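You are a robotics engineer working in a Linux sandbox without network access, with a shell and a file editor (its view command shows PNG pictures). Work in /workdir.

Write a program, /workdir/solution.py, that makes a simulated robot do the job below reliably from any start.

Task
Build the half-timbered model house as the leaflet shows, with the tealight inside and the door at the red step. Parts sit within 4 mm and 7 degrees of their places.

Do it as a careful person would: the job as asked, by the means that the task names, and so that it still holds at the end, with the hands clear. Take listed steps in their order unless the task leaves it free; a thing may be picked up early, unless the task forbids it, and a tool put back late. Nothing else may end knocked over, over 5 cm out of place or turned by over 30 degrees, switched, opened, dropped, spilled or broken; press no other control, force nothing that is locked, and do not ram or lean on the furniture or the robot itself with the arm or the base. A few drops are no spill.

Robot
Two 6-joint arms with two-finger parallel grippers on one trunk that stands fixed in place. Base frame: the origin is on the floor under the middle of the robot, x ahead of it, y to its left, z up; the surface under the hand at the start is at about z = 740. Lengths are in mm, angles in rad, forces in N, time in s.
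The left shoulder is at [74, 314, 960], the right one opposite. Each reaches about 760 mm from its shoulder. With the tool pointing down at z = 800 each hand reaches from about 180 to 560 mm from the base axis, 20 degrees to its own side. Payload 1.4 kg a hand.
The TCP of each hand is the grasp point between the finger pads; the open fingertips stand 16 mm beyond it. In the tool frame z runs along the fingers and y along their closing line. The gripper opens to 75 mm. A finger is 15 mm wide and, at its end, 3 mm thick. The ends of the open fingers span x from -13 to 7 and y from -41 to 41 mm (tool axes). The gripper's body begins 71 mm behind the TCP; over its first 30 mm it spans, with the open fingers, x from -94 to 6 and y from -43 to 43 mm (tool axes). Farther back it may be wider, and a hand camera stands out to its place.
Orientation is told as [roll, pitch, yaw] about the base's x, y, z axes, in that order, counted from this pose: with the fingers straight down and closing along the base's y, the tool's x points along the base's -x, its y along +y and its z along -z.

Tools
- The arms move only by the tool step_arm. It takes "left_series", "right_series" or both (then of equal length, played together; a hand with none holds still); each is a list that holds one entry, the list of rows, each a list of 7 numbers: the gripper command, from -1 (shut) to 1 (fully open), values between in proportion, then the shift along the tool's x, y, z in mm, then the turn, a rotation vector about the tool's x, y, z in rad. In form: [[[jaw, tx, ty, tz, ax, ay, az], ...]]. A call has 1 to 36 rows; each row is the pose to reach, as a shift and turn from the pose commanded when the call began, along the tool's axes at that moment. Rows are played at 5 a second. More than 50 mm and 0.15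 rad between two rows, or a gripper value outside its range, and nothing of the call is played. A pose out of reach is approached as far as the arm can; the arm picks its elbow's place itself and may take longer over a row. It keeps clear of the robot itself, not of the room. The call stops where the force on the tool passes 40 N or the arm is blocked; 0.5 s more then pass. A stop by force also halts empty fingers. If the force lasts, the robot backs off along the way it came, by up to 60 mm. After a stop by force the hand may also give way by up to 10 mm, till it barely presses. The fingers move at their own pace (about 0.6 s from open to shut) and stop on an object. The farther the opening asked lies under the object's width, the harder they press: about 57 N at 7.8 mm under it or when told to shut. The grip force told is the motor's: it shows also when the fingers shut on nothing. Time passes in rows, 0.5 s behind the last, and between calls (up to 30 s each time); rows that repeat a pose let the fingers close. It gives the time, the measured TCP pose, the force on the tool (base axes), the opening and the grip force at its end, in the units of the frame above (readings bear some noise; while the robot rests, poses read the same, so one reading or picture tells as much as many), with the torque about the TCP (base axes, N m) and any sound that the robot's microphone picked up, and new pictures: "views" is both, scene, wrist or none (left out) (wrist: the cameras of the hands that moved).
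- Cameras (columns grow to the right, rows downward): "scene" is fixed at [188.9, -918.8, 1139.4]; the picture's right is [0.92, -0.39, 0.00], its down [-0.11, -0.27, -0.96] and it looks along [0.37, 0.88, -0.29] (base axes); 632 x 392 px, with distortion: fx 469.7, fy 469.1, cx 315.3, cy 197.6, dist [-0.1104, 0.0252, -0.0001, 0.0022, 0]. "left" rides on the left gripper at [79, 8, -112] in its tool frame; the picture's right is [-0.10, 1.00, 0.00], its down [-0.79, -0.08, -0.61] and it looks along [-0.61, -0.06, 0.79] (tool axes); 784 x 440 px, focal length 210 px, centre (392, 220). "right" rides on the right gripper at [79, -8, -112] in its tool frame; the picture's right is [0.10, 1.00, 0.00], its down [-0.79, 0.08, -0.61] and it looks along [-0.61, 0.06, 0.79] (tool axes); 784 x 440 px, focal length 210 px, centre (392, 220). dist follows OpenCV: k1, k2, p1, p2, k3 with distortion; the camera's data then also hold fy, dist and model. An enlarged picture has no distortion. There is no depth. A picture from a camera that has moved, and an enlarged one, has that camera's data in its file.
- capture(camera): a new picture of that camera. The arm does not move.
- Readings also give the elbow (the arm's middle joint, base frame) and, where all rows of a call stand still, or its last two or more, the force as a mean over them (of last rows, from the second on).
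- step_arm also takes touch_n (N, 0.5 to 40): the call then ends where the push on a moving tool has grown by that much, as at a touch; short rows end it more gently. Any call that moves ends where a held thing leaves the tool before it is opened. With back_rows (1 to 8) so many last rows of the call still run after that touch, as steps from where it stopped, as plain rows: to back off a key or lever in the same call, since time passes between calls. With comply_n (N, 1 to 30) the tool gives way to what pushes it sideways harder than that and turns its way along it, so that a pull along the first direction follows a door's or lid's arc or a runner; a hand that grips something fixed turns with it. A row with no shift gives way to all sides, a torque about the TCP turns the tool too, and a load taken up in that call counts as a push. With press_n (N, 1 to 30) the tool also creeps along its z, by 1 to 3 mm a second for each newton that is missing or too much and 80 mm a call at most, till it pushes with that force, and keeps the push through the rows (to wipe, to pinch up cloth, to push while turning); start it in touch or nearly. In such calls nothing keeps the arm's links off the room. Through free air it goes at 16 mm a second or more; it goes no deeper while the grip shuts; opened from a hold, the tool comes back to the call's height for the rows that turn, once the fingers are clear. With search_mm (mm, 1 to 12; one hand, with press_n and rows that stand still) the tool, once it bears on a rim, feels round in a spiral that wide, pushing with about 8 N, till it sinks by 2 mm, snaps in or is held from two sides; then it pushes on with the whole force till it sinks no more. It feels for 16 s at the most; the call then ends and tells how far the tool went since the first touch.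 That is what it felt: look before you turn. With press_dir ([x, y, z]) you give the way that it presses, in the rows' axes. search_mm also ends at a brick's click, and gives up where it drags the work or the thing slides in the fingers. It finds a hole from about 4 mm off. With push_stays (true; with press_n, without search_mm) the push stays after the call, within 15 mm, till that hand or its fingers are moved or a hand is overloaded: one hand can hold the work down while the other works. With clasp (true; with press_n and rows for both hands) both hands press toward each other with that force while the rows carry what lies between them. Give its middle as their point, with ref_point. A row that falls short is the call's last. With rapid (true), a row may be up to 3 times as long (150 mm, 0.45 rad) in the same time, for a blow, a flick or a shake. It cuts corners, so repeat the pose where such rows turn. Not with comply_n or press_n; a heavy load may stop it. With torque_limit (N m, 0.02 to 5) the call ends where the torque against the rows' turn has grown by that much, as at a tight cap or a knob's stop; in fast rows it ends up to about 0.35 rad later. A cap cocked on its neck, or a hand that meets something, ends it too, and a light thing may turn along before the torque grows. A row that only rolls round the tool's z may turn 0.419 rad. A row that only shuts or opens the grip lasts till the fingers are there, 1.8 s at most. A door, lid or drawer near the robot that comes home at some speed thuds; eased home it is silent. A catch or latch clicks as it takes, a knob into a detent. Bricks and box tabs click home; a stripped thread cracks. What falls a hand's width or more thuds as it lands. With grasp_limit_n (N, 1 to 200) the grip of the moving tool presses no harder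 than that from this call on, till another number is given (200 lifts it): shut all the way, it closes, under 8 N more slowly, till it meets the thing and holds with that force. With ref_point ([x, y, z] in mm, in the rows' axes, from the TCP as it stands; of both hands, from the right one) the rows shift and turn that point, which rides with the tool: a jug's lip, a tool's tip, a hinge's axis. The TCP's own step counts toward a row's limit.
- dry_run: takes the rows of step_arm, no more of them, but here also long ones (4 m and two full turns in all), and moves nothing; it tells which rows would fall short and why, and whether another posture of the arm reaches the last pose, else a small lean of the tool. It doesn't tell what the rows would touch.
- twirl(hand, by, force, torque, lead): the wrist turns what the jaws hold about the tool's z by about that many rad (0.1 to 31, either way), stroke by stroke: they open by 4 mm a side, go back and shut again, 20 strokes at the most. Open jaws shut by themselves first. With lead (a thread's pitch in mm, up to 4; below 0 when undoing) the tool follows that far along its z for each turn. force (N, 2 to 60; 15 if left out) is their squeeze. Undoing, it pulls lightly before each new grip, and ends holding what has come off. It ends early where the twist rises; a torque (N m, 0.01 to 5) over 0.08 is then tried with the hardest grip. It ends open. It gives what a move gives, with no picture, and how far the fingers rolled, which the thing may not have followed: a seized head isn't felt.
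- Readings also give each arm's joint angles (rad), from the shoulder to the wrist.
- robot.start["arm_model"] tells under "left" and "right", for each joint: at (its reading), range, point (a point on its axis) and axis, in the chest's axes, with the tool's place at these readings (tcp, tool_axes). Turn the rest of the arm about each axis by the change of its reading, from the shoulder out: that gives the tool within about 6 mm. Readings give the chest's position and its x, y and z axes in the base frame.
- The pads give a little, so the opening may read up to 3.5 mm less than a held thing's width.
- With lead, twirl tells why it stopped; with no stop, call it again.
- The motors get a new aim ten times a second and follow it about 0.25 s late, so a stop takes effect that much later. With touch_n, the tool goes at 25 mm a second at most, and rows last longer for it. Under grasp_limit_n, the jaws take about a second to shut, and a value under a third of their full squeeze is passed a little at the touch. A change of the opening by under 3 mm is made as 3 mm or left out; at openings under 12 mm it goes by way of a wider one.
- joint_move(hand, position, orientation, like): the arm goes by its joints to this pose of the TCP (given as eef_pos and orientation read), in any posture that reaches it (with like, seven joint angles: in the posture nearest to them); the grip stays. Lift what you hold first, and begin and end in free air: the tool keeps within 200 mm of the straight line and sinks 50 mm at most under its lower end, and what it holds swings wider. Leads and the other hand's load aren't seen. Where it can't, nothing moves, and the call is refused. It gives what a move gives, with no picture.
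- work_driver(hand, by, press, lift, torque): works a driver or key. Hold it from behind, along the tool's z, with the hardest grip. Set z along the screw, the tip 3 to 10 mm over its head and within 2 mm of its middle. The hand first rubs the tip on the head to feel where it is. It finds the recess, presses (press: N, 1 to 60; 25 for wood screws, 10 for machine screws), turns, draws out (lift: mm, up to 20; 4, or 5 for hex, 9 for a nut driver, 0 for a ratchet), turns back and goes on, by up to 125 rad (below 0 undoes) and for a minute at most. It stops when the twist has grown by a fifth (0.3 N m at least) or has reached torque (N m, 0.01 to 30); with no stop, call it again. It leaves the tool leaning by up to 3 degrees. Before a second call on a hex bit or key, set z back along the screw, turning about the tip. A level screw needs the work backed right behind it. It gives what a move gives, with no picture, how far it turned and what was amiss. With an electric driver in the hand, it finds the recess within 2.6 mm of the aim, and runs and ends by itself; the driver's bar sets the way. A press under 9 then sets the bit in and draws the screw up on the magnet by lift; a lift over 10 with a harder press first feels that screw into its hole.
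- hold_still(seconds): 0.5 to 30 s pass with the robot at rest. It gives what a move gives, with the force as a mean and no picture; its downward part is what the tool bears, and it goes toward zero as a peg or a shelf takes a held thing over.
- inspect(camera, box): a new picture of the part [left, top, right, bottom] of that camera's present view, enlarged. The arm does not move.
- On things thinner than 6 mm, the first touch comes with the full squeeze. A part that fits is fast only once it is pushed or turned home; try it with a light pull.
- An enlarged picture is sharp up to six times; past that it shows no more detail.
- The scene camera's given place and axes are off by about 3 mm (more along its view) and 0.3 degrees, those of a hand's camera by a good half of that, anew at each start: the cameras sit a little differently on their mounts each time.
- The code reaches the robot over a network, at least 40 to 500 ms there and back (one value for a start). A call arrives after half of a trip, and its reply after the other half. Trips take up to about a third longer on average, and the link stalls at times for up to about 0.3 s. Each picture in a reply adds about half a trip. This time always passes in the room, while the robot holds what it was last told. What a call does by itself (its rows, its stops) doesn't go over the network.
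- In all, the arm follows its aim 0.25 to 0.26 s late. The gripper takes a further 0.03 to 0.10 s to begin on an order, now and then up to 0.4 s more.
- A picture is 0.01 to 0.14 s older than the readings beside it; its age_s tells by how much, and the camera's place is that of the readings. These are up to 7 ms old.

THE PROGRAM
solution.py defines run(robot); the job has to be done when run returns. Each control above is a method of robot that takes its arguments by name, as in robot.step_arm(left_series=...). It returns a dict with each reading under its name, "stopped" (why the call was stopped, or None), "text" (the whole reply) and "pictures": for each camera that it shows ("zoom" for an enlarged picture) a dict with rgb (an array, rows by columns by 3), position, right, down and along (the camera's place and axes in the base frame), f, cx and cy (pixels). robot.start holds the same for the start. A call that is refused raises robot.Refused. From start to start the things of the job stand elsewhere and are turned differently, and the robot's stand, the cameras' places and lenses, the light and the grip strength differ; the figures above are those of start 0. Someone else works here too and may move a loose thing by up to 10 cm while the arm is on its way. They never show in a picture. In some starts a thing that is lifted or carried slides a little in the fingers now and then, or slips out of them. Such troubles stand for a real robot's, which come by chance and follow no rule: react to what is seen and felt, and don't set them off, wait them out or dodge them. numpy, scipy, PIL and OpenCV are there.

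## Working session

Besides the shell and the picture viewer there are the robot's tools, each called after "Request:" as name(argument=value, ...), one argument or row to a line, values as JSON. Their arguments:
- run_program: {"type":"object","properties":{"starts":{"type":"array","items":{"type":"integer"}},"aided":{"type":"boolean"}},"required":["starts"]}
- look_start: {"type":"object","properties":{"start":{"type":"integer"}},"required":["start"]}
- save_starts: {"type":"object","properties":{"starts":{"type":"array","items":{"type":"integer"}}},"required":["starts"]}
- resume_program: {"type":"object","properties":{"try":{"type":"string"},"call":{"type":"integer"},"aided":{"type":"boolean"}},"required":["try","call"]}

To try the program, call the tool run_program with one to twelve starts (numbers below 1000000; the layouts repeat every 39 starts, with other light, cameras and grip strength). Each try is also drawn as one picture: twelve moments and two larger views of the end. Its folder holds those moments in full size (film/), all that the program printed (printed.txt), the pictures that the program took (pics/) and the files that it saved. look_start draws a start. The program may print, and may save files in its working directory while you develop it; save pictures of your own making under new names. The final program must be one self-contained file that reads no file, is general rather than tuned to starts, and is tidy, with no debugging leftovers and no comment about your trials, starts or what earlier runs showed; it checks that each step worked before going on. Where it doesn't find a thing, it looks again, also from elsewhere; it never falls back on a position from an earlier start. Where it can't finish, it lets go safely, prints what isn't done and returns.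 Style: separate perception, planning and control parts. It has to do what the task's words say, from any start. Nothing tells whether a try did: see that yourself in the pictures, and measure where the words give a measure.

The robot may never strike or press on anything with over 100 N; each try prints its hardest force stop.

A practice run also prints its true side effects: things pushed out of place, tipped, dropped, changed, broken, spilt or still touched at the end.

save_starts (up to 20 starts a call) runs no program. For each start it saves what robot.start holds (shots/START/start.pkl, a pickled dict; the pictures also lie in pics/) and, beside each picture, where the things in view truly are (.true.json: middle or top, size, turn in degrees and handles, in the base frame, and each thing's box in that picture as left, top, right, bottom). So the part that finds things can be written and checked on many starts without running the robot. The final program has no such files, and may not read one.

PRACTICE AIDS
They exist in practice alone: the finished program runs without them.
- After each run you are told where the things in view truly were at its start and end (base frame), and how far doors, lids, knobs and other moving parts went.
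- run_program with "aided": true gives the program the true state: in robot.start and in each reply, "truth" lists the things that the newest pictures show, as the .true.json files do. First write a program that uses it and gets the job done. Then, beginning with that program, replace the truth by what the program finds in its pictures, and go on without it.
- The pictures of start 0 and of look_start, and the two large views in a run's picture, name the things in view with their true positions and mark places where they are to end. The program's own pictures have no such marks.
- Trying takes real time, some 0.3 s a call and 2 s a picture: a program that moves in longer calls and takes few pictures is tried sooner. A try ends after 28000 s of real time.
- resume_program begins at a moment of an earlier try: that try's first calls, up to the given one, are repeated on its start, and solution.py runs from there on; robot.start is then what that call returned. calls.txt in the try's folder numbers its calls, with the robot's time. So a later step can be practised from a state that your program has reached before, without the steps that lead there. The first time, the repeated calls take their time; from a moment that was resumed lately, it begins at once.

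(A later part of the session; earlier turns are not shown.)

```bash
cd /workdir && cat src/30_vision.py src/35_search.py
```

```text
# ======================================================================
# Perception: fitting a known shape to the edges in a picture
# ======================================================================

LOG_COLOURS = np.log(np.array(list(COLOURS.values()), float) + 10)


class Picture:
    """A pinhole picture; pixel coordinates count from the middle of the first pixel."""

    def __init__(self, data):
        self.rgb = np.ascontiguousarray(data["rgb"])
        self.f = float(data["f"])
        self.centre = np.array([data["cx"], data["cy"]]) - 0.5
        self.size = np.array(self.rgb.shape[1::-1])
        axes = np.c_[data["right"], data["down"], data["along"]]
        self.told = pose(data["position"], Rotation.from_matrix(axes).as_matrix())
        self.light = cv2.GaussianBlur(self.rgb.astype(np.float32) + 10, (0, 0), 0.7)
        self.logs = np.log(self.light)

    def project(self, points):
        return self.f * points[..., :2] / np.maximum(points[..., 2:], 1e-3) + self.centre

    def rays(self, pixels):
        return np.c_[(pixels - self.centre) / self.f, np.ones(len(pixels))]

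    def shows(self, pixels, margin=3):
        u, v = pixels[..., 0], pixels[..., 1]
        return (u > margin) & (v > margin) & (u < self.size[0] - 1 - margin) & (v < self.size[1] - 1 - margin)


def sample(image, pixels):
    grid = np.ascontiguousarray(pixels, np.float32)
    return cv2.remap(image, grid, None, cv2.INTER_LINEAR, borderMode=cv2.BORDER_REPLICATE)


def cast_scene(scene, rays):
    """Depth and colour along camera rays, for shapes posed in the camera's frame."""
    depth = np.full(len(rays), np.inf)
    colour = np.full(len(rays), UNKNOWN)
    ways = unit(rays)
    for shape, place in scene:
        middle = apply(place, shape.middle)
        near = np.flatnonzero(middle @ middle - np.maximum(ways @ middle, 0) ** 2 < shape.radius ** 2)
        if len(near):
            reach, hit = shape.cast(inverse(place)[:3, 3], rays[near] @ place[:3, :3])
            first = reach < depth[near]
            depth[near[first]], colour[near[first]] = reach[first], hit[first]
    return depth, colour


class Edges:
    """The edge points of a group that a picture should show, and what it shows beside them."""

    def __init__(self, picture, group, place, others, count=500):
        rows = group.outline
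        sight = rows[:, :3] - inverse(place)[:3, 3]
        left, right = (sight * rows[:, 6:9]).sum(1) < 0, (sight * rows[:, 9:12]).sum(1) < 0
        sharp = (rows[:, 6:9] * rows[:, 9:12]).sum(1) < 0.85
        points = apply(place, rows[:, :3])
        keep = np.where(sharp, left | right, left ^ right) & (points[:, 2] > 25)
        keep &= picture.shows(picture.project(points))
        rows, points = rows[keep], points[keep]
        pixels = picture.project(points)
        along = picture.project(points + rows[:, 3:6] @ place[:3, :3].T * 0.1) - pixels
        lengths = np.linalg.norm(along, axis=1) * 10 * rows[:, 12]
        self.pitch = max(3.0, lengths.sum() / (2 * count))
        keep = np.diff(np.floor(np.r_[0, np.cumsum(lengths)] / self.pitch)) > 0
        rows, points, pixels, along = rows[keep], points[keep], pixels[keep], unit(along[keep])
        normals = np.c_[-along[:, 1], along[:, 0]]

        beside = np.vstack([pixels, pixels - 1.5 * normals, pixels + 1.5 * normals])
        depth, colour = cast_scene(group.posed(place) + others, picture.rays(beside))
        depth, colour = depth.reshape(3, -1), colour.reshape(3, -1)
        bend = np.abs(points[:, 2] / depth[1] + points[:, 2] / depth[2] - 2) * picture.f
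        keep = (depth[0] > points[:, 2] - 0.4) & ((colour[1] != colour[2]) | (bend > 0.3))
        keep &= (colour[1:] != HAND).all(0)

        self.picture = picture
        self.rows, self.pixels, self.normals = rows[keep], pixels[keep], normals[keep]
        self.colours = colour[1:, keep]
        self.contrast = LOG_COLOURS[self.colours[1]] - LOG_COLOURS[self.colours[0]]
        self.contrast[(self.colours == UNKNOWN).any(0)] = 0
        points = points[keep]
        self.gradient = picture.f / points[:, 2:] * np.c_[
            self.normals, -(self.normals * points[:, :2]).sum(1) / points[:, 2]] @ place[:3, :3]
        self.jacobian = np.c_[self.gradient, np.cross(self.rows[:, :3], self.gradient)]
        self.trust = np.clip(np.linalg.norm(self.contrast, axis=1) / 0.6, 0.35, 1.0)

    def evidence(self, reach, near=False):
        """How much the picture looks like each edge, from -reach to reach pixels across it."""
        steps = np.arange(-reach - 2, reach + 3)
        line = self.pixels[:, None] + steps[:, None] * self.normals[:, None]
        along = np.c_[self.normals[:, 1], -self.normals[:, 0]][:, None]
        profile = sum(sample(self.picture.light, line + k * along) for k in (-2.4, -1.2, 0, 1.2, 2.4))
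        # A logarithm draws an edge toward its dark side, so an edge that is near gets one fixed scale.
        profile = profile / profile[:, reach - 2:reach + 7].mean(1, keepdims=True) if near else np.log(profile)
        change = profile[:, 2:] - profile[:, :-2]
        change = (change[:, :-2] + 2 * change[:, 1:-1] + change[:, 2:]) / 3

        # Shade changes brightness but not hue, so the two are judged apart.
        bright = change.mean(2)
        hue = change - bright[..., None]
        want_bright = self.contrast.mean(1)
        want_hue = self.contrast - want_bright[:, None]
        hue_size = np.linalg.norm(want_hue, axis=1)[:, None]
        hue_match = np.einsum("nkc,nc->nk", hue, unit(want_hue))
        sure = np.clip(np.abs(want_bright) / 0.6, 0, 1)[:, None]
        signed = bright * np.sign(want_bright)[:, None]
        strength = np.maximum(signed, -signed * (1 - sure))
        by_hue = np.clip(hue_size / 0.25, 0, 1)
        strength = np.maximum(strength * (1 - 0.6 * by_hue) + 2.5 * by_hue * hue_match, 0)
        strength *= self.picture.shows(line[:, 2:-2], 1)
        return strength


def find_peaks(strength, most=4):
    """The strongest local maxima of each row: sub-pixel offsets from its middle, and merits."""
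    a, b, c = strength[:, :-2], strength[:, 1:-1], strength[:, 2:]
    height = np.where((b > a) & (b >= c), b, 0)
    order = np.argsort(-height, axis=1)[:, :most]
    a, b, c, height = (np.take_along_axis(v, order, 1) for v in (a, b, c, height))
    offset = order + 1 - strength.shape[1] // 2 + 0.5 * (a - c) / np.minimum(a - 2 * b + c, -1e-6)
    merit = height ** 2 / (height ** 2 + 0.07 ** 2) * np.sqrt(height / (height[:, :1] + 1e-6))
    return np.where(height > 0, offset, 1e3), merit


def search_twist(edges, covariance, mean, rng):
    """The small motion that lays the most edges on the picture's, by a narrowing random search."""
    root = np.linalg.cholesky(covariance + 1e-12 * np.eye(6))
    sway = np.linalg.norm(edges.jacobian @ root, axis=1)
    reach = int(np.clip(3 * np.percentile(sway, 90) + 4, 6, 90))
    strength = edges.evidence(reach)
    crest = strength >= cv2.dilate(strength, np.ones((1, 5), np.uint8))
    merit = np.where(crest, strength ** 2 / (strength ** 2 + 0.1 ** 2), 0) * edges.trust[:, None]
    pick = np.arange(0, len(merit), max(1, len(merit) // 220))
    merit, effect, start = merit[pick], edges.jacobian[pick] @ root, edges.jacobian[pick] @ mean
    sizes, axes = np.linalg.eigh(effect.T @ effect / len(pick))
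    steps = np.arange(merit.shape[1])
    tries = rng.normal(size=(2500, 6)) * 1.15
    tries[0] = 0
    blur = max(1.2, np.median(sway) / 3.5)
    while True:
        field = np.zeros((len(merit), len(steps) + 2))
        for k in range(-int(2.5 * blur), int(2.5 * blur) + 1):
            moved = merit[:, np.clip(steps + k, 0, len(steps) - 1)]
            field[:, 1:-1] = np.maximum(field[:, 1:-1], moved * np.exp(-0.5 * (k / blur) ** 2))
        for _ in range(2):
            at = np.clip(np.rint(tries @ effect.T + start).astype(int) + reach + 1, 0, len(steps) + 1)
            score = field[np.arange(len(pick)), at].mean(1) - 0.004 * (tries ** 2).sum(1)
            best = tries[np.argsort(-score)[:60]]
            jitter = np.minimum(0.6 * blur / np.sqrt(np.maximum(sizes, 1e-9)), 0.45)
            tries = np.vstack([best, np.repeat(best, 14, 0) + rng.normal(size=(840, 6)) * jitter @ axes.T])
        if blur <= 1.2:
            return mean + root @ best[0]
        blur = max(1.2, blur / 1.8)


class Fit:
    """A shape's pose in the camera's frame, with what the edges alone tell of it."""

    def __init__(self, place, edges=None, information=None, pull=None, quality=0.0):
        self.place, self.edges, self.quality = place, edges, quality
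        self.information, self.pull = information, pull  # for a twist in the shape's frame
        self.count = 0 if edges is None else len(edges.pixels)


def fit_edges(picture, group, guess, covariance, others, start=None):
    """Refines a guessed pose in the camera's frame, where the others may hide parts of the group."""
    rng = np.random.default_rng(0)
    prior = np.linalg.inv(covariance + np.diag([1e-6] * 3 + [1e-10] * 3))
    place = guess if start is None else start

    for stage in range(2 if start is None else 0):
        edges = Edges(picture, group, place, others)
        if len(edges.pixels) < 12:
            return Fit(guess)
        room = covariance
        if stage:
            room = np.linalg.inv(prior + edges.jacobian.T @ edges.jacobian / len(edges.pixels) / 12)
        place = place @ twist_pose(search_twist(edges, room, np.zeros(6), rng))

    for widths in ((2.5, 1.8, 1.3), (1.3, 1.0, 0.8), (0.8, 0.8, 0.8)):
        edges = Edges(picture, group, place, others)
        if len(edges.pixels) < 12:
            return Fit(guess)
        offsets, merits = find_peaks(edges.evidence(7, True))
        drift = pose_twist(inverse(guess) @ place)
        twist = np.zeros(6)
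        for width in widths:
            miss = offsets - (edges.jacobian @ twist)[:, None]
            odds = merits * np.exp(-0.5 * (miss / width) ** 2)
            share = odds / (odds.sum(1, keepdims=True) + 0.12)
            weight = edges.trust * min(1.0, edges.pitch / 12) / max(0.5, width * 0.6) ** 2
            information = edges.jacobian.T @ (edges.jacobian * (weight * share.sum(1))[:, None])
            pull = edges.jacobian.T @ (weight * (share * offsets).sum(1))
            twist = np.linalg.solve(information + prior, pull - prior @ drift)
        place = place @ twist_pose(twist)
    edges.miss, edges.match = (share * miss).sum(1) / (share.sum(1) + 1e-9), share.sum(1)
    edges.found = (merits * np.exp(-0.5 * (miss / 1.2) ** 2)).max(1)
    quality = float(edges.found @ edges.trust / edges.trust.sum())
    return Fit(place, edges, information, pull - information @ twist, quality)
# ======================================================================
# Perception: finding things on the table by their colours
# ======================================================================

# Redness, blueness and brightness (logarithms, against the table's), and how far each may stray.
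TINTS = {
    TABLE: ((0.00, 0.00, -0.10), (0.06, 0.07, 0.80)),
    WOOD: ((0.37, -0.11, 0.24), (0.06, 0.06, 0.50)),
    STONE: ((0.20, 0.14, -0.11), (0.045, 0.05, 0.35)),
    RED: ((0.90, -0.01, -0.17), (0.11, 0.08, 0.40)),
    BRASS: ((0.42, -0.52, -0.10), (0.10, 0.25, 0.50)),
    DARK: ((0.35, -0.05, -1.00), (0.14, 0.16, 0.50)),
    TIMBER: ((0.37, 0.04, -0.53), (0.08, 0.07, 0.40)),
    PLASTER: ((0.19, 0.13, 0.55), (0.045, 0.06, 0.40)),
    BRICK: ((0.58, -0.04, -0.07), (0.11, 0.07, 0.45)),
    GREEN: ((-0.36, -0.10, -0.25), (0.12, 0.07, 0.45)),
    BLUE: ((-0.24, 0.70, 0.00), (0.14, 0.16, 0.45)),
    YELLOW: ((0.30, -0.28, 0.48), (0.07, 0.15, 0.45)),
}
HIDDEN_MATCH = np.uint8(80)  # what a point counts for where it can't be seen


def tints_of(logs):
    return np.stack([logs[..., 0] - logs[..., 1], logs[..., 2] - logs[..., 1], (logs[..., 0] + logs[..., 1] + logs[..., 2]) / 3], -1)


def table_tint(picture):
    """The tint of the green table top, which takes out a camera's colour cast."""
    tints = tints_of(picture.logs[::4, ::4]).reshape(-1, 3)
    greenness = -tints[:, 0] - tints[:, 1]
    tint = np.median(tints[greenness > np.percentile(greenness, 70)], 0)
    for _ in range(4):
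        tint = np.median(tints[np.linalg.norm(tints[:, :2] - tint[:2], axis=1) < 0.12], 0)
    return tint


def silhouette(picture, bodies, grow=0):
    """The pixels that shapes cover, which are posed in the camera's frame."""
    mask = np.zeros(picture.size[::-1], np.uint8)
    for shape, place in bodies:
        for solid in shape.solids:
            corners = apply(place, solid.corners)
            if corners[:, 2].min() > 5:
                pixels = np.clip(picture.project(corners), -5000, 5000)
                cv2.fillConvexPoly(mask, cv2.convexHull(np.rint(pixels).astype(np.int32)), 1)
    return cv2.dilate(mask, np.ones((2 * grow + 1,) * 2, np.uint8)) > 0


class Template:
    """Coloured points on a group that rests on the table, and bare table around it."""

    def __init__(self, group, rest, period, count=150):
        rng = np.random.default_rng(0)
        skin = group.skin
        points, normals = apply(rest, skin[:, :3]), skin[:, 3:6] @ rest[:3, :3].T
        odds = skin[:, 7] * (normals[:, 2] > -0.3) * np.where(normals[:, 2] > 0.5, 1.0, 0.6)
        for shape, place in group.posed(rest):
            odds *= shape.depths(apply(inverse(place), points + 0.3 * normals)).min(1) > 0
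        colours = skin[:, 6].astype(int)
        odds /= np.sqrt(np.bincount(colours, odds)[colours] + 1e-9)
        chosen = np.searchsorted(np.cumsum(odds), (np.arange(count) + 0.5) / count * odds.sum())
        rim = cv2.convexHull(apply(rest, group.corners)[:, :2].astype(np.float32))[:, 0]
        sides = np.roll(rim, -1, 0) - rim
        lengths = np.linalg.norm(sides, axis=1)
        side = np.searchsorted(np.cumsum(lengths), (np.arange(count // 4) + 0.5) / (count // 4) * lengths.sum())
        outward = unit(np.c_[sides[side, 1], -sides[side, 0]])
        around = rim[side] + rng.random((len(side), 1)) * sides[side] + 7 * outward
        self.rest, self.period, self.count = rest, period, count
        points = np.vstack([points[chosen], np.c_[around, np.full(len(side), TABLE_Z)]])
        self.points = np.float32(np.c_[points, np.ones(len(points))])
        self.normals = np.float32(np.vstack([normals[chosen], np.c_[outward, np.full(len(side), 0.3)]]))
        self.colours = np.int32(np.r_[colours[chosen], np.full(len(side), TABLE)])


class ColourView:
    """How well each pixel of a picture matches each colour of the kit, in 255ths."""

    def __init__(self, picture, tint):
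        self.picture, self.camera, self.covered, self.marks = picture, None, None, None
        tints = cv2.split(tints_of(picture.logs) - tint.astype(np.float32))
        self.match = np.zeros((len(COLOURS),) + tints[0].shape, np.uint8)
        for colour, (means, strays) in TINTS.items():
            miss = sum(np.square((tint - mean) / stray) for tint, mean, stray in zip(tints, means, strays))
            self.match[colour] = 255 * np.exp(-0.25 * miss)
        self.bare = cv2.morphologyEx(self.match[TABLE], cv2.MORPH_CLOSE, np.ones((3, 3), np.uint8)) > 60
        self.match[TABLE] = 255 * self.bare

    def aim(self, camera, covered):
        """Takes the camera's pose, and the pixels that are explained already."""
        self.camera, self.covered = camera, covered
        marks = np.where(covered, HIDDEN_MATCH, self.match)
        self.marks = np.pad(marks, ((0, 0), (1, 1), (1, 1)), constant_values=HIDDEN_MATCH)

    def scores(self, template, tries):
        """How well the template matches at each x, y and yaw."""
        cos, sin = np.cos(tries[:, 2]), np.sin(tries[:, 2])
        places = np.zeros((len(tries), 3, 4))
        places[:, 0, 0], places[:, 0, 1], places[:, 1, 0], places[:, 1, 1], places[:, 2, 2] = cos, -sin, sin, cos, 1
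        places[:, :, 3] = np.c_[tries[:, :2], np.zeros(len(tries))] - self.camera[:3, 3]
        sight = np.einsum("nij,ni->nj", places[:, :, :3], unit(places[:, :, 3] + (0, 0, TABLE_Z)))
        weights = np.sqrt(np.maximum(np.float32(-sight) @ template.normals.T, 0))
        (cx, cy), f = self.picture.centre + 1.5, self.picture.f
        lens = np.float32(np.array([[f, 0, cx], [0, f, cy], [0, 0, 1]]) @ self.camera[:3, :3].T @ places)
        u, v, depth = (lens[:, k] @ template.points.T for k in range(3))
        depth = np.maximum(depth, 1)
        _, height, width = self.marks.shape
        spots = np.clip(v / depth, 0, height - 1).astype(np.int32) * width + np.clip(u / depth, 0, width - 1).astype(np.int32)
        match = self.marks.ravel()[spots + template.colours * (height * width)] * weights
        on, around = (match[:, part].sum(1) / (255 * weights[:, part].sum(1) + 1e-6)
                      for part in (slice(template.count), slice(template.count, None)))
        return on * (0.3 + 0.7 * around)

    def seeds(self, template, rng):
        """Random poses that each lay one point of the template on a pixel of its colour."""
        bare = np.float32(self.bare[::2, ::2])
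        amid_table = np.minimum(2 * cv2.blur(bare, (31, 31)), 1) ** 2 * (1 - bare)
        tries = []
        for colour in np.unique(template.colours[:template.count]):
            odds = np.cumsum(np.float32(self.match[colour, ::2, ::2]) ** 2 * amid_table * ~self.covered[::2, ::2], dtype=float)
            points = np.repeat(template.points[template.colours == colour], 40, 0)
            spots = np.minimum(np.searchsorted(odds, rng.random(len(points)) * odds[-1]), len(odds) - 1)
            rays = self.picture.rays(2.0 * np.c_[spots % bare.shape[1], spots // bare.shape[1]]) @ self.camera[:3, :3].T
            reach = (points[:, 2] - self.camera[2, 3]) / np.minimum(rays[:, 2], -0.05)
            hits = self.camera[:2, 3] + rays[:, :2] * reach[:, None]
            yaws = rng.random(len(points)) * 2 * np.pi
            arms = (points[:, 0] + 1j * points[:, 1]) * np.exp(1j * yaws)
            tries.append(np.c_[hits[:, 0] - arms.real, hits[:, 1] - arms.imag, yaws])
        return np.vstack(tries)

    def search(self, template, allowed):
        """The best matching poses, among the positions that the function allows."""
        rng = np.random.default_rng(0)
        tries = self.seeds(template, rng)
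        size = np.linalg.norm(template.points[:, :2], axis=1).max()
        for keep, step in ((24, 0.14), (14, 0.08), (10, 0.05), (8, 0.025), (3, 0.0)):
            tries = tries[allowed(tries[:, :2])]
            if not len(tries):
                return []
            scores, best = self.scores(template, tries), []
            while len(best) < keep and scores.max() > 0:
                top = scores.argmax()
                best.append(np.r_[tries[top], scores[top]])
                turned = np.abs(wrap(tries[:, 2] - tries[top, 2], template.period))
                scores[np.hypot(*(tries[:, :2] - tries[top, :2]).T) + size * turned < 0.5 * size] = 0
            best = np.array(best).reshape(-1, 4)
            jitter = rng.normal(size=(50 * len(best), 3)) * step * np.array([size, size, 1.5])
            tries = np.vstack([best[:, :3], np.repeat(best[:, :3], 50, 0) + jitter])
        return [(score, flat_pose(x, y, 0, yaw) @ template.rest) for x, y, yaw, score in best]
```

```bash
cd /workdir && cat src/40_world.py src/45_sight.py src/47_ground.py
```

```text
# ======================================================================
# Perception: one Kalman filter over the arms' errors and the poses of all things
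# ======================================================================

OFFSET_ERROR = np.array([1.5, 3.5, 4.0, 3.0, 2.0, 1.5]) * DEG  # of each joint's reading
FLEX_ERROR = np.array([0.0, 2.0, 2.0, 2.0, 2.0, 0.0]) * DEG  # under the hand's weight
PLAY_ERROR = np.array([0.2, 0.12, 0.12, 0.12, 0.25, 0.25]) * DEG
FIT_FLOOR = spread([0.12] * 3, [0.12 * DEG] * 3)  # what no picture tells better
ON_TABLE = spread(150, 150, 0.3, 0.1 * DEG, 0.1 * DEG, 1.0)


def lying_doubt(place):
    """The doubt about a thing that lies somewhere on the table, in its own axes."""
    turn = adjoint(pose(rotation=place[:3, :3].T))
    return turn @ ON_TABLE @ turn.T


class Node:
    """A frame with an uncertain pose on its support: the room (None), a hand or a thing."""

    def __init__(self, support, place, slot):
        self.support, self.place, self.slot = support, place, slot

    @property
    def pose(self):
        return self.place if self.support is None else self.support.pose @ self.place

    def jacobian(self, size):
        """How the filter's states move the frame, as twists in the base frame."""
        out = np.zeros((6, size)) if self.support is None else self.support.jacobian(size)
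        out[:, self.slot] += adjoint(self.pose)
        return out

    def correct(self, change):
        self.place = self.place @ twist_pose(change[self.slot])


class Thing(Node):
    def __init__(self, kind, support, place, slot):
        super().__init__(support, place, slot)
        self.kind, self.built = kind, False


class Hand:
    """An arm's readings, and its offsets, flex and play, which lead from them to the truth."""

    def __init__(self, name, slot):
        self.name, self.side, self.slot = name, 1 if name == "right" else -1, slot
        self.errors = np.zeros(18)
        self.support = self.camera = self.tint = None
        self.read_joints, self.opening = np.zeros(6), FULL_OPENING

    def loads(self, q):
        """The lever that the hand's weight has on each joint, in 300 mm."""
        points, axes, tool = chain(q, self.side)
        arms = apply(tool, (-44, 0, -110))[..., None, :] - points
        return (arms[..., 0] * axes[..., 1] - arms[..., 1] * axes[..., 0]) / 300

    def effects(self, q):
        """The joint errors that each state causes in this posture."""
        return np.hstack([np.eye(6), np.diag(self.loads(q)), np.eye(6)])

    def error_at(self, q):
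        return self.errors[:6] + self.loads(q) * self.errors[6:12] + self.errors[12:]

    def reading_for(self, q):
        """What the joints read when they truly stand at these angles."""
        return q - self.error_at(q - self.error_at(q))

    def update(self):
        self.joints = self.read_joints + self.error_at(self.read_joints)
        self.pose = forward(self.joints, self.side)

    def jacobian(self, size):
        points, axes, _ = chain(self.joints, self.side)
        out = np.zeros((6, size))
        out[:, self.slot] = np.vstack([np.cross(points, axes).T, axes.T]) @ self.effects(self.read_joints)
        return out

    def correct(self, change):
        self.errors = self.errors + change[self.slot]
        self.update()


class World:
    def __init__(self):
        self.covariance = np.zeros((0, 0))
        self.nodes, self.things, self.hands = [], [], []

    def new_slot(self, covariance):
        size = len(self.covariance)
        self.covariance = np.pad(self.covariance, (0, len(covariance)))
        self.covariance[size:, size:] = covariance
        return slice(size, size + len(covariance))

    def add_hand(self, name):
        hand = Hand(name, None)
        covariance = spread(OFFSET_ERROR, FLEX_ERROR, PLAY_ERROR)
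        # The tool is turned by degrees, but displaced by some millimetres only.
        for q in (np.array([0.3, 0.4, 1.4, 1.3, 1.57, 0.0]), np.array([0.0, 0.9, 1.1, 0.7, 1.57, 0.0])):
            shift = tool_jacobian(q, hand.side)[:3] @ hand.effects(q)
            spreading = covariance @ shift.T
            covariance -= spreading @ np.linalg.solve(shift @ spreading + 7.0 ** 2 * np.eye(3), spreading.T)
        hand.slot = self.new_slot(covariance)
        self.nodes.append(hand)
        self.hands.append(hand)
        return hand

    def add_camera(self, support, place, covariance):
        self.nodes.append(Node(support, place, self.new_slot(covariance)))
        return self.nodes[-1]

    def add_thing(self, kind, support, place, covariance):
        self.things.append(Thing(kind, support, place, self.new_slot(covariance)))
        self.nodes.append(self.things[-1])
        return self.things[-1]

    def take_readings(self, hand, joints, opening):
        """After a move, the play in the joints is in part a new one."""
        travel = np.abs(joints - hand.read_joints)
        if travel.max() > 1e-4:
            kept = np.exp(-travel / 0.5 - 0.15 * np.minimum(travel / 0.004, 1))
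            play = np.arange(hand.slot.stop - 6, hand.slot.stop)
            self.covariance[play] *= kept[:, None]
            self.covariance[:, play] *= kept
            self.covariance[play, play] += (1 - kept ** 2) * PLAY_ERROR ** 2
            hand.errors[-6:] *= kept
        hand.read_joints, hand.opening = joints, opening
        hand.update()

    def relative_jacobian(self, node, other):
        """How the states move a frame against another, as twists in the frame itself."""
        size = len(self.covariance)
        return adjoint(inverse(node.pose)) @ (node.jacobian(size) - (0 if other is None else other.jacobian(size)))

    def doubt(self, node, other):
        jacobian = self.relative_jacobian(node, other)
        return jacobian @ self.covariance @ jacobian.T

    def loosen(self, node, covariance):
        self.covariance[node.slot, node.slot] += covariance

    def reset(self, node, support, place, covariance):
        """Forgets what was known of a pose."""
        node.support, node.place = support, place
        self.covariance[node.slot] = self.covariance[:, node.slot] = 0
        self.loosen(node, covariance)

    def hand_over(self, node, support):
        """Lets a thing ride on another support from now on, where it is."""
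        change = np.eye(len(self.covariance))
        change[node.slot] = self.relative_jacobian(node, support)
        node.place = node.pose if support is None else inverse(support.pose) @ node.pose
        node.support = support
        self.covariance = change @ self.covariance @ change.T

    def absorb(self, node, other, place, information, pull=None):
        """Takes in a measurement of a frame's pose in another frame."""
        pull = np.zeros(6) if pull is None else pull
        applied = np.zeros(len(self.covariance))
        for _ in range(4):
            jacobian = self.relative_jacobian(node, other)
            believed = node.pose if other is None else inverse(other.pose) @ node.pose
            miss = pose_twist(inverse(believed) @ place) + jacobian @ applied
            spreading = self.covariance @ jacobian.T
            gain = spreading @ np.linalg.inv(np.eye(6) + information @ jacobian @ spreading)
            change = gain @ (information @ miss + pull) - applied
            for each in self.nodes:
                each.correct(change)
            applied += change
            if np.abs(jacobian @ change * [1, 1, 1, 100, 100, 100]).max() < 1.5:
                break
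        self.covariance -= gain @ information @ spreading.T
        self.covariance = (self.covariance + self.covariance.T) / 2

    def absorb_fit(self, thing, camera, fit):
        """Takes in a fit, no surer than the floor allows about the middle of what was seen."""
        lever = adjoint(pose(fit.edges.rows[:, :3].mean(0)))
        soften = np.linalg.inv(np.eye(6) + fit.information @ lever @ FIT_FLOOR @ lever.T)
        self.absorb(thing, camera, fit.place, soften @ fit.information, soften @ fit.pull)

    def riders(self, support):
        return [thing for thing in self.things if thing.support is support]

    def group(self, thing):
        """A thing together with all that stands on it."""
        return Group([(thing.kind.shape, np.eye(4))] + [(rider.kind.shape, rider.place) for rider in self.riders(thing)])
# ======================================================================
# Perception: keeping the world up to date from the hands' cameras
# ======================================================================

WORK_AREA = np.array([[110.0, -700.0], [860.0, 750.0]])
GOOD_FIT = 0.42
GOOD_MATCH = 0.3


def in_work_area(positions):
    return ((positions > WORK_AREA[0]) & (positions < WORK_AREA[1])).all(-1)


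class View:
    """A picture from a hand's camera, with the readings that belong to it."""

    def __init__(self, picture, hand):
        self.picture, self.hand = picture, hand
        self.readings = hand.read_joints, hand.opening
        if hand.tint is None:
            hand.tint = table_tint(self.picture)

    def colours(self):
        return ColourView(self.picture, self.hand.tint)


class Sight:
    def __init__(self, world):
        self.world = world

    @contextlib.contextmanager
    def through(self, view):
        """Puts the hand where it was for this view, and gives its camera."""
        now = view.hand.read_joints, view.hand.opening
        self.world.take_readings(view.hand, *view.readings)
        yield view.hand.camera
        self.world.take_readings(view.hand, *now)

    def bodies(self, camera, without=()):
        """The hands and the known things, posed in a camera's frame."""
        back = inverse(camera.pose)
        out = [(thing.kind.shape, back @ thing.pose) for thing in self.world.things if thing not in without]
        for hand in self.world.hands:
            out += [(shape, back @ hand.pose @ place) for shape, place in hand_bodies(hand.opening, FINGER_SHADES)
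                    if shape is not CAMERA_MOUNT or camera is not hand.camera]
        return out

    def fit(self, view, thing, covariance=None):
        """Fits a thing, with all that stands on it, to a view."""
        camera = view.hand.camera
        if covariance is None:
            covariance = 1.5 * self.world.doubt(thing, camera) + spread([0.4] * 3, [0.3 * DEG] * 3)
        others = self.bodies(camera, [thing] + self.world.riders(thing)) + [(TABLE_TOP, inverse(camera.pose))]
        return fit_edges(view.picture, self.world.group(thing), inverse(camera.pose) @ thing.pose, covariance, others)

    def refine(self, view, thing, least=GOOD_FIT):
        """Measures a thing where it is believed to be, and tells whether it is there."""
        with self.through(view) as camera:
            fit = self.fit(view, thing)
            if fit.quality < least:
                return False
            self.world.absorb_fit(thing, camera, fit)
        return True

    def follow(self, view, thing, leeway):
        """Measures a thing that may have shifted. Tells whether it is there; None if too little of it shows."""
        with self.through(view) as camera:
            fit = self.fit(view, thing)
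            if fit.count < 30:
                return None
            wide = self.fit(view, thing, self.world.doubt(thing, camera) + leeway + spread([0.4] * 3, [0.3 * DEG] * 3))
            if wide.count >= 30 and wide.quality > max(fit.quality + 0.05, GOOD_FIT):
                self.world.loosen(thing, leeway)
                fit = wide
            if fit.quality < GOOD_FIT:
                return False
            self.world.absorb_fit(thing, camera, fit)
        return True

    def candidates(self, view, thing, templates, allowed):
        with self.through(view) as camera:
            known = self.bodies(camera, [thing] + self.world.riders(thing))
            view.colours.aim(camera.pose, silhouette(view.picture, known, 2))
            return [(score, place, view) for template in templates
                    for score, place in view.colours.search(template, allowed)]

    def try_candidate(self, view, thing, place):
        """Fits a thing near a pose that its colours suggest; also gives the match of its colours there."""
        with self.through(view) as camera:
            self.world.reset(thing, None, place, lying_doubt(place))
            covariance = self.world.doubt(thing, camera)
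            middle = thing.kind.shape.middle
            ray = unit(middle - apply(inverse(place), camera.pose[:3, 3]))
            across = (np.eye(3) - np.outer(ray, ray)) @ np.c_[np.eye(3), -skew(middle)]
            told = np.vstack([across / 4.0, np.r_[0, 0, 0, place[2, :3]] * thing.kind.shape.radius / 5.0])
            return self.fit(view, thing, np.linalg.inv(np.linalg.inv(covariance) + told.T @ told))

    def find(self, views, thing, allowed=in_work_area, rests=None):
        """Searches the views for a thing on the table, and tells whether it was found."""
        rests = rests or [pose((0, 0, TABLE_Z + thing.kind.stand))]
        before = thing.support, thing.place
        templates = [Template(self.world.group(thing), rest, 2 * np.pi / (len(thing.kind.turns) if rest[2, 2] > 0.99 else 1))
                     for rest in rests]
        found = [each for view in views for each in self.candidates(view, thing, templates, allowed)]
        found.sort(key=lambda each: -each[0])
        best = (0.0,)
        for score, place, view in found[:6]:
            if score < GOOD_MATCH or score + 0.7 < best[0]:
                break
            for turn in (0, np.pi)[:1 + (thing.kind in LOPSIDED)]:
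                turned = pose(place[:3, 3], rot_z(turn) @ place[:3, :3])
                fit = self.try_candidate(view, thing, turned)
                if fit.quality > GOOD_FIT and score + fit.quality > best[0]:
                    best = score + fit.quality, turned, view, fit
        if len(best) == 1:
            self.world.reset(thing, *before, ON_TABLE)
            return False
        _, place, view, fit = best
        with self.through(view) as camera:
            self.world.reset(thing, None, place, lying_doubt(place))
            self.world.absorb_fit(thing, camera, fit)
        for other in views:
            if other is not view:
                self.refine(other, thing, 0.55)
        return True


class Camera:
    """Takes enlarged pictures with a hand's camera."""

    def __init__(self, robot, world, hand):
        self.robot, self.world, self.hand = robot, world, hand
        self.full = Picture(robot.start["pictures"][hand.name])
        self.mount = inverse(forward(hand.read_joints, hand.side)) @ self.full.told
        hand.camera = world.add_camera(hand, self.mount, spread([2] * 3, [0.2 * DEG] * 3))

    def view(self, box):
        picture = Picture(self.robot.inspect(camera=self.hand.name, box=[int(edge) for edge in box])["pictures"]["zoom"])
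        self.world.take_readings(self.hand, joints_for(picture.told @ inverse(self.mount), self.hand.side), self.hand.opening)
        return View(picture, self.hand)

    def wide_view(self):
        width, height = self.full.size
        return self.view(np.array([0.194, 0, 0.806, 0.614]) * (width, height, width, height))

    def view_of(self, points, margin=12.0):
        """A view that just holds some points, with a margin in mm."""
        local = apply(inverse(self.hand.camera.pose), points)
        local[:, 2] = np.maximum(local[:, 2], 30)
        pixels, rims = self.full.project(local), self.full.f * margin / local[:, 2:]
        low, high = np.maximum((pixels - rims).min(0), 0), np.minimum((pixels + rims).max(0), self.full.size)
        half = self.full.size / 2 * np.clip(((high - low) / self.full.size).max(), 1 / 6, 1)
        middle = np.clip((low + high) / 2, half, self.full.size - half)
        return self.view(np.r_[middle - half, middle + half])
# ======================================================================
# Perception: where the table is, and what stands on it apart from the kit
# ======================================================================

CELL = 5.0
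MAP_LOW = np.array([-300.0, -1000.0])
MAP_SIZE = np.array([280, 400])
MAP_POINTS = MAP_LOW + CELL * (np.stack(np.indices(MAP_SIZE), -1) + 0.5)
FAR_SIDE = 680.0  # beyond this, what isn't seen to be clear counts as taken


def cells_of(points):
    return np.clip(((points[..., :2] - MAP_LOW) / CELL).astype(int), 0, MAP_SIZE - 1)


def look_up(field, points):
    cells = cells_of(points)
    return field[cells[..., 0], cells[..., 1]]


def disc(radius):
    return cv2.getStructuringElement(cv2.MORPH_ELLIPSE, (2 * round(radius / CELL) + 1,) * 2)


def distance_within(mask):
    """How far each cell of a mask lies from the nearest one outside it."""
    return CELL * cv2.distanceTransform(np.uint8(mask), cv2.DIST_L2, 5)


class Ground:
    """The table's outline, and the heights that foreign things on it may have."""

    def __init__(self, sight, views):
        self.outlooks = [self.outlook(sight, view) for view in views]
        clear = self.seen_through(MAP_POINTS, TABLE_Z)
        _, patches, stats, _ = cv2.connectedComponentsWithStats(cv2.erode(np.uint8(clear), disc(15)))
        table = np.argwhere(np.isin(patches, 1 + np.flatnonzero(stats[1:, 4] > 0.2 * stats[1:, 4].max())))
        outline = cv2.fillConvexPoly(np.zeros(MAP_SIZE, np.uint8), cv2.convexHull(np.int32(table[:, ::-1])), 1)
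        self.inland = distance_within(outline)

        foreign = ~clear & ((outline > 0) | (MAP_POINTS[..., 0] > FAR_SIDE))
        foreign = cv2.morphologyEx(np.uint8(foreign), cv2.MORPH_OPEN, disc(10)) > 0
        heights = np.minimum(30 + 2.5 * distance_within(foreign), 350)[foreign]
        for level in np.arange(15, 350, 15):
            heights[self.seen_through(MAP_POINTS[foreign], TABLE_Z + level) & (heights > level)] = level
        self.heights = np.full(MAP_SIZE, TABLE_Z, np.float32)
        self.heights[foreign] += heights

    @staticmethod
    def outlook(sight, view):
        """The pixels that show bare table or a known thing."""
        with sight.through(view) as camera:
            hands = sight.bodies(camera, sight.world.things)
            known = silhouette(view.picture, sight.bodies(camera), 6)
            either = cv2.morphologyEx(np.uint8(view.colours.bare | known), cv2.MORPH_OPEN, np.ones((7, 7), np.uint8))
            return view.picture, inverse(camera.pose), (either > 0) & ~silhouette(view.picture, hands, 8)

    def seen_through(self, positions, height):
        free = np.zeros(positions.shape[:-1], bool)
        for picture, back, open_pixels in self.outlooks:
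            pixels = picture.project(apply(back, np.insert(positions, 2, height, -1)))
            inside = picture.shows(pixels, 0)
            columns, rows = np.rint(pixels[inside]).astype(int).T
            free[inside] |= open_pixels[rows, columns]
        return free
```

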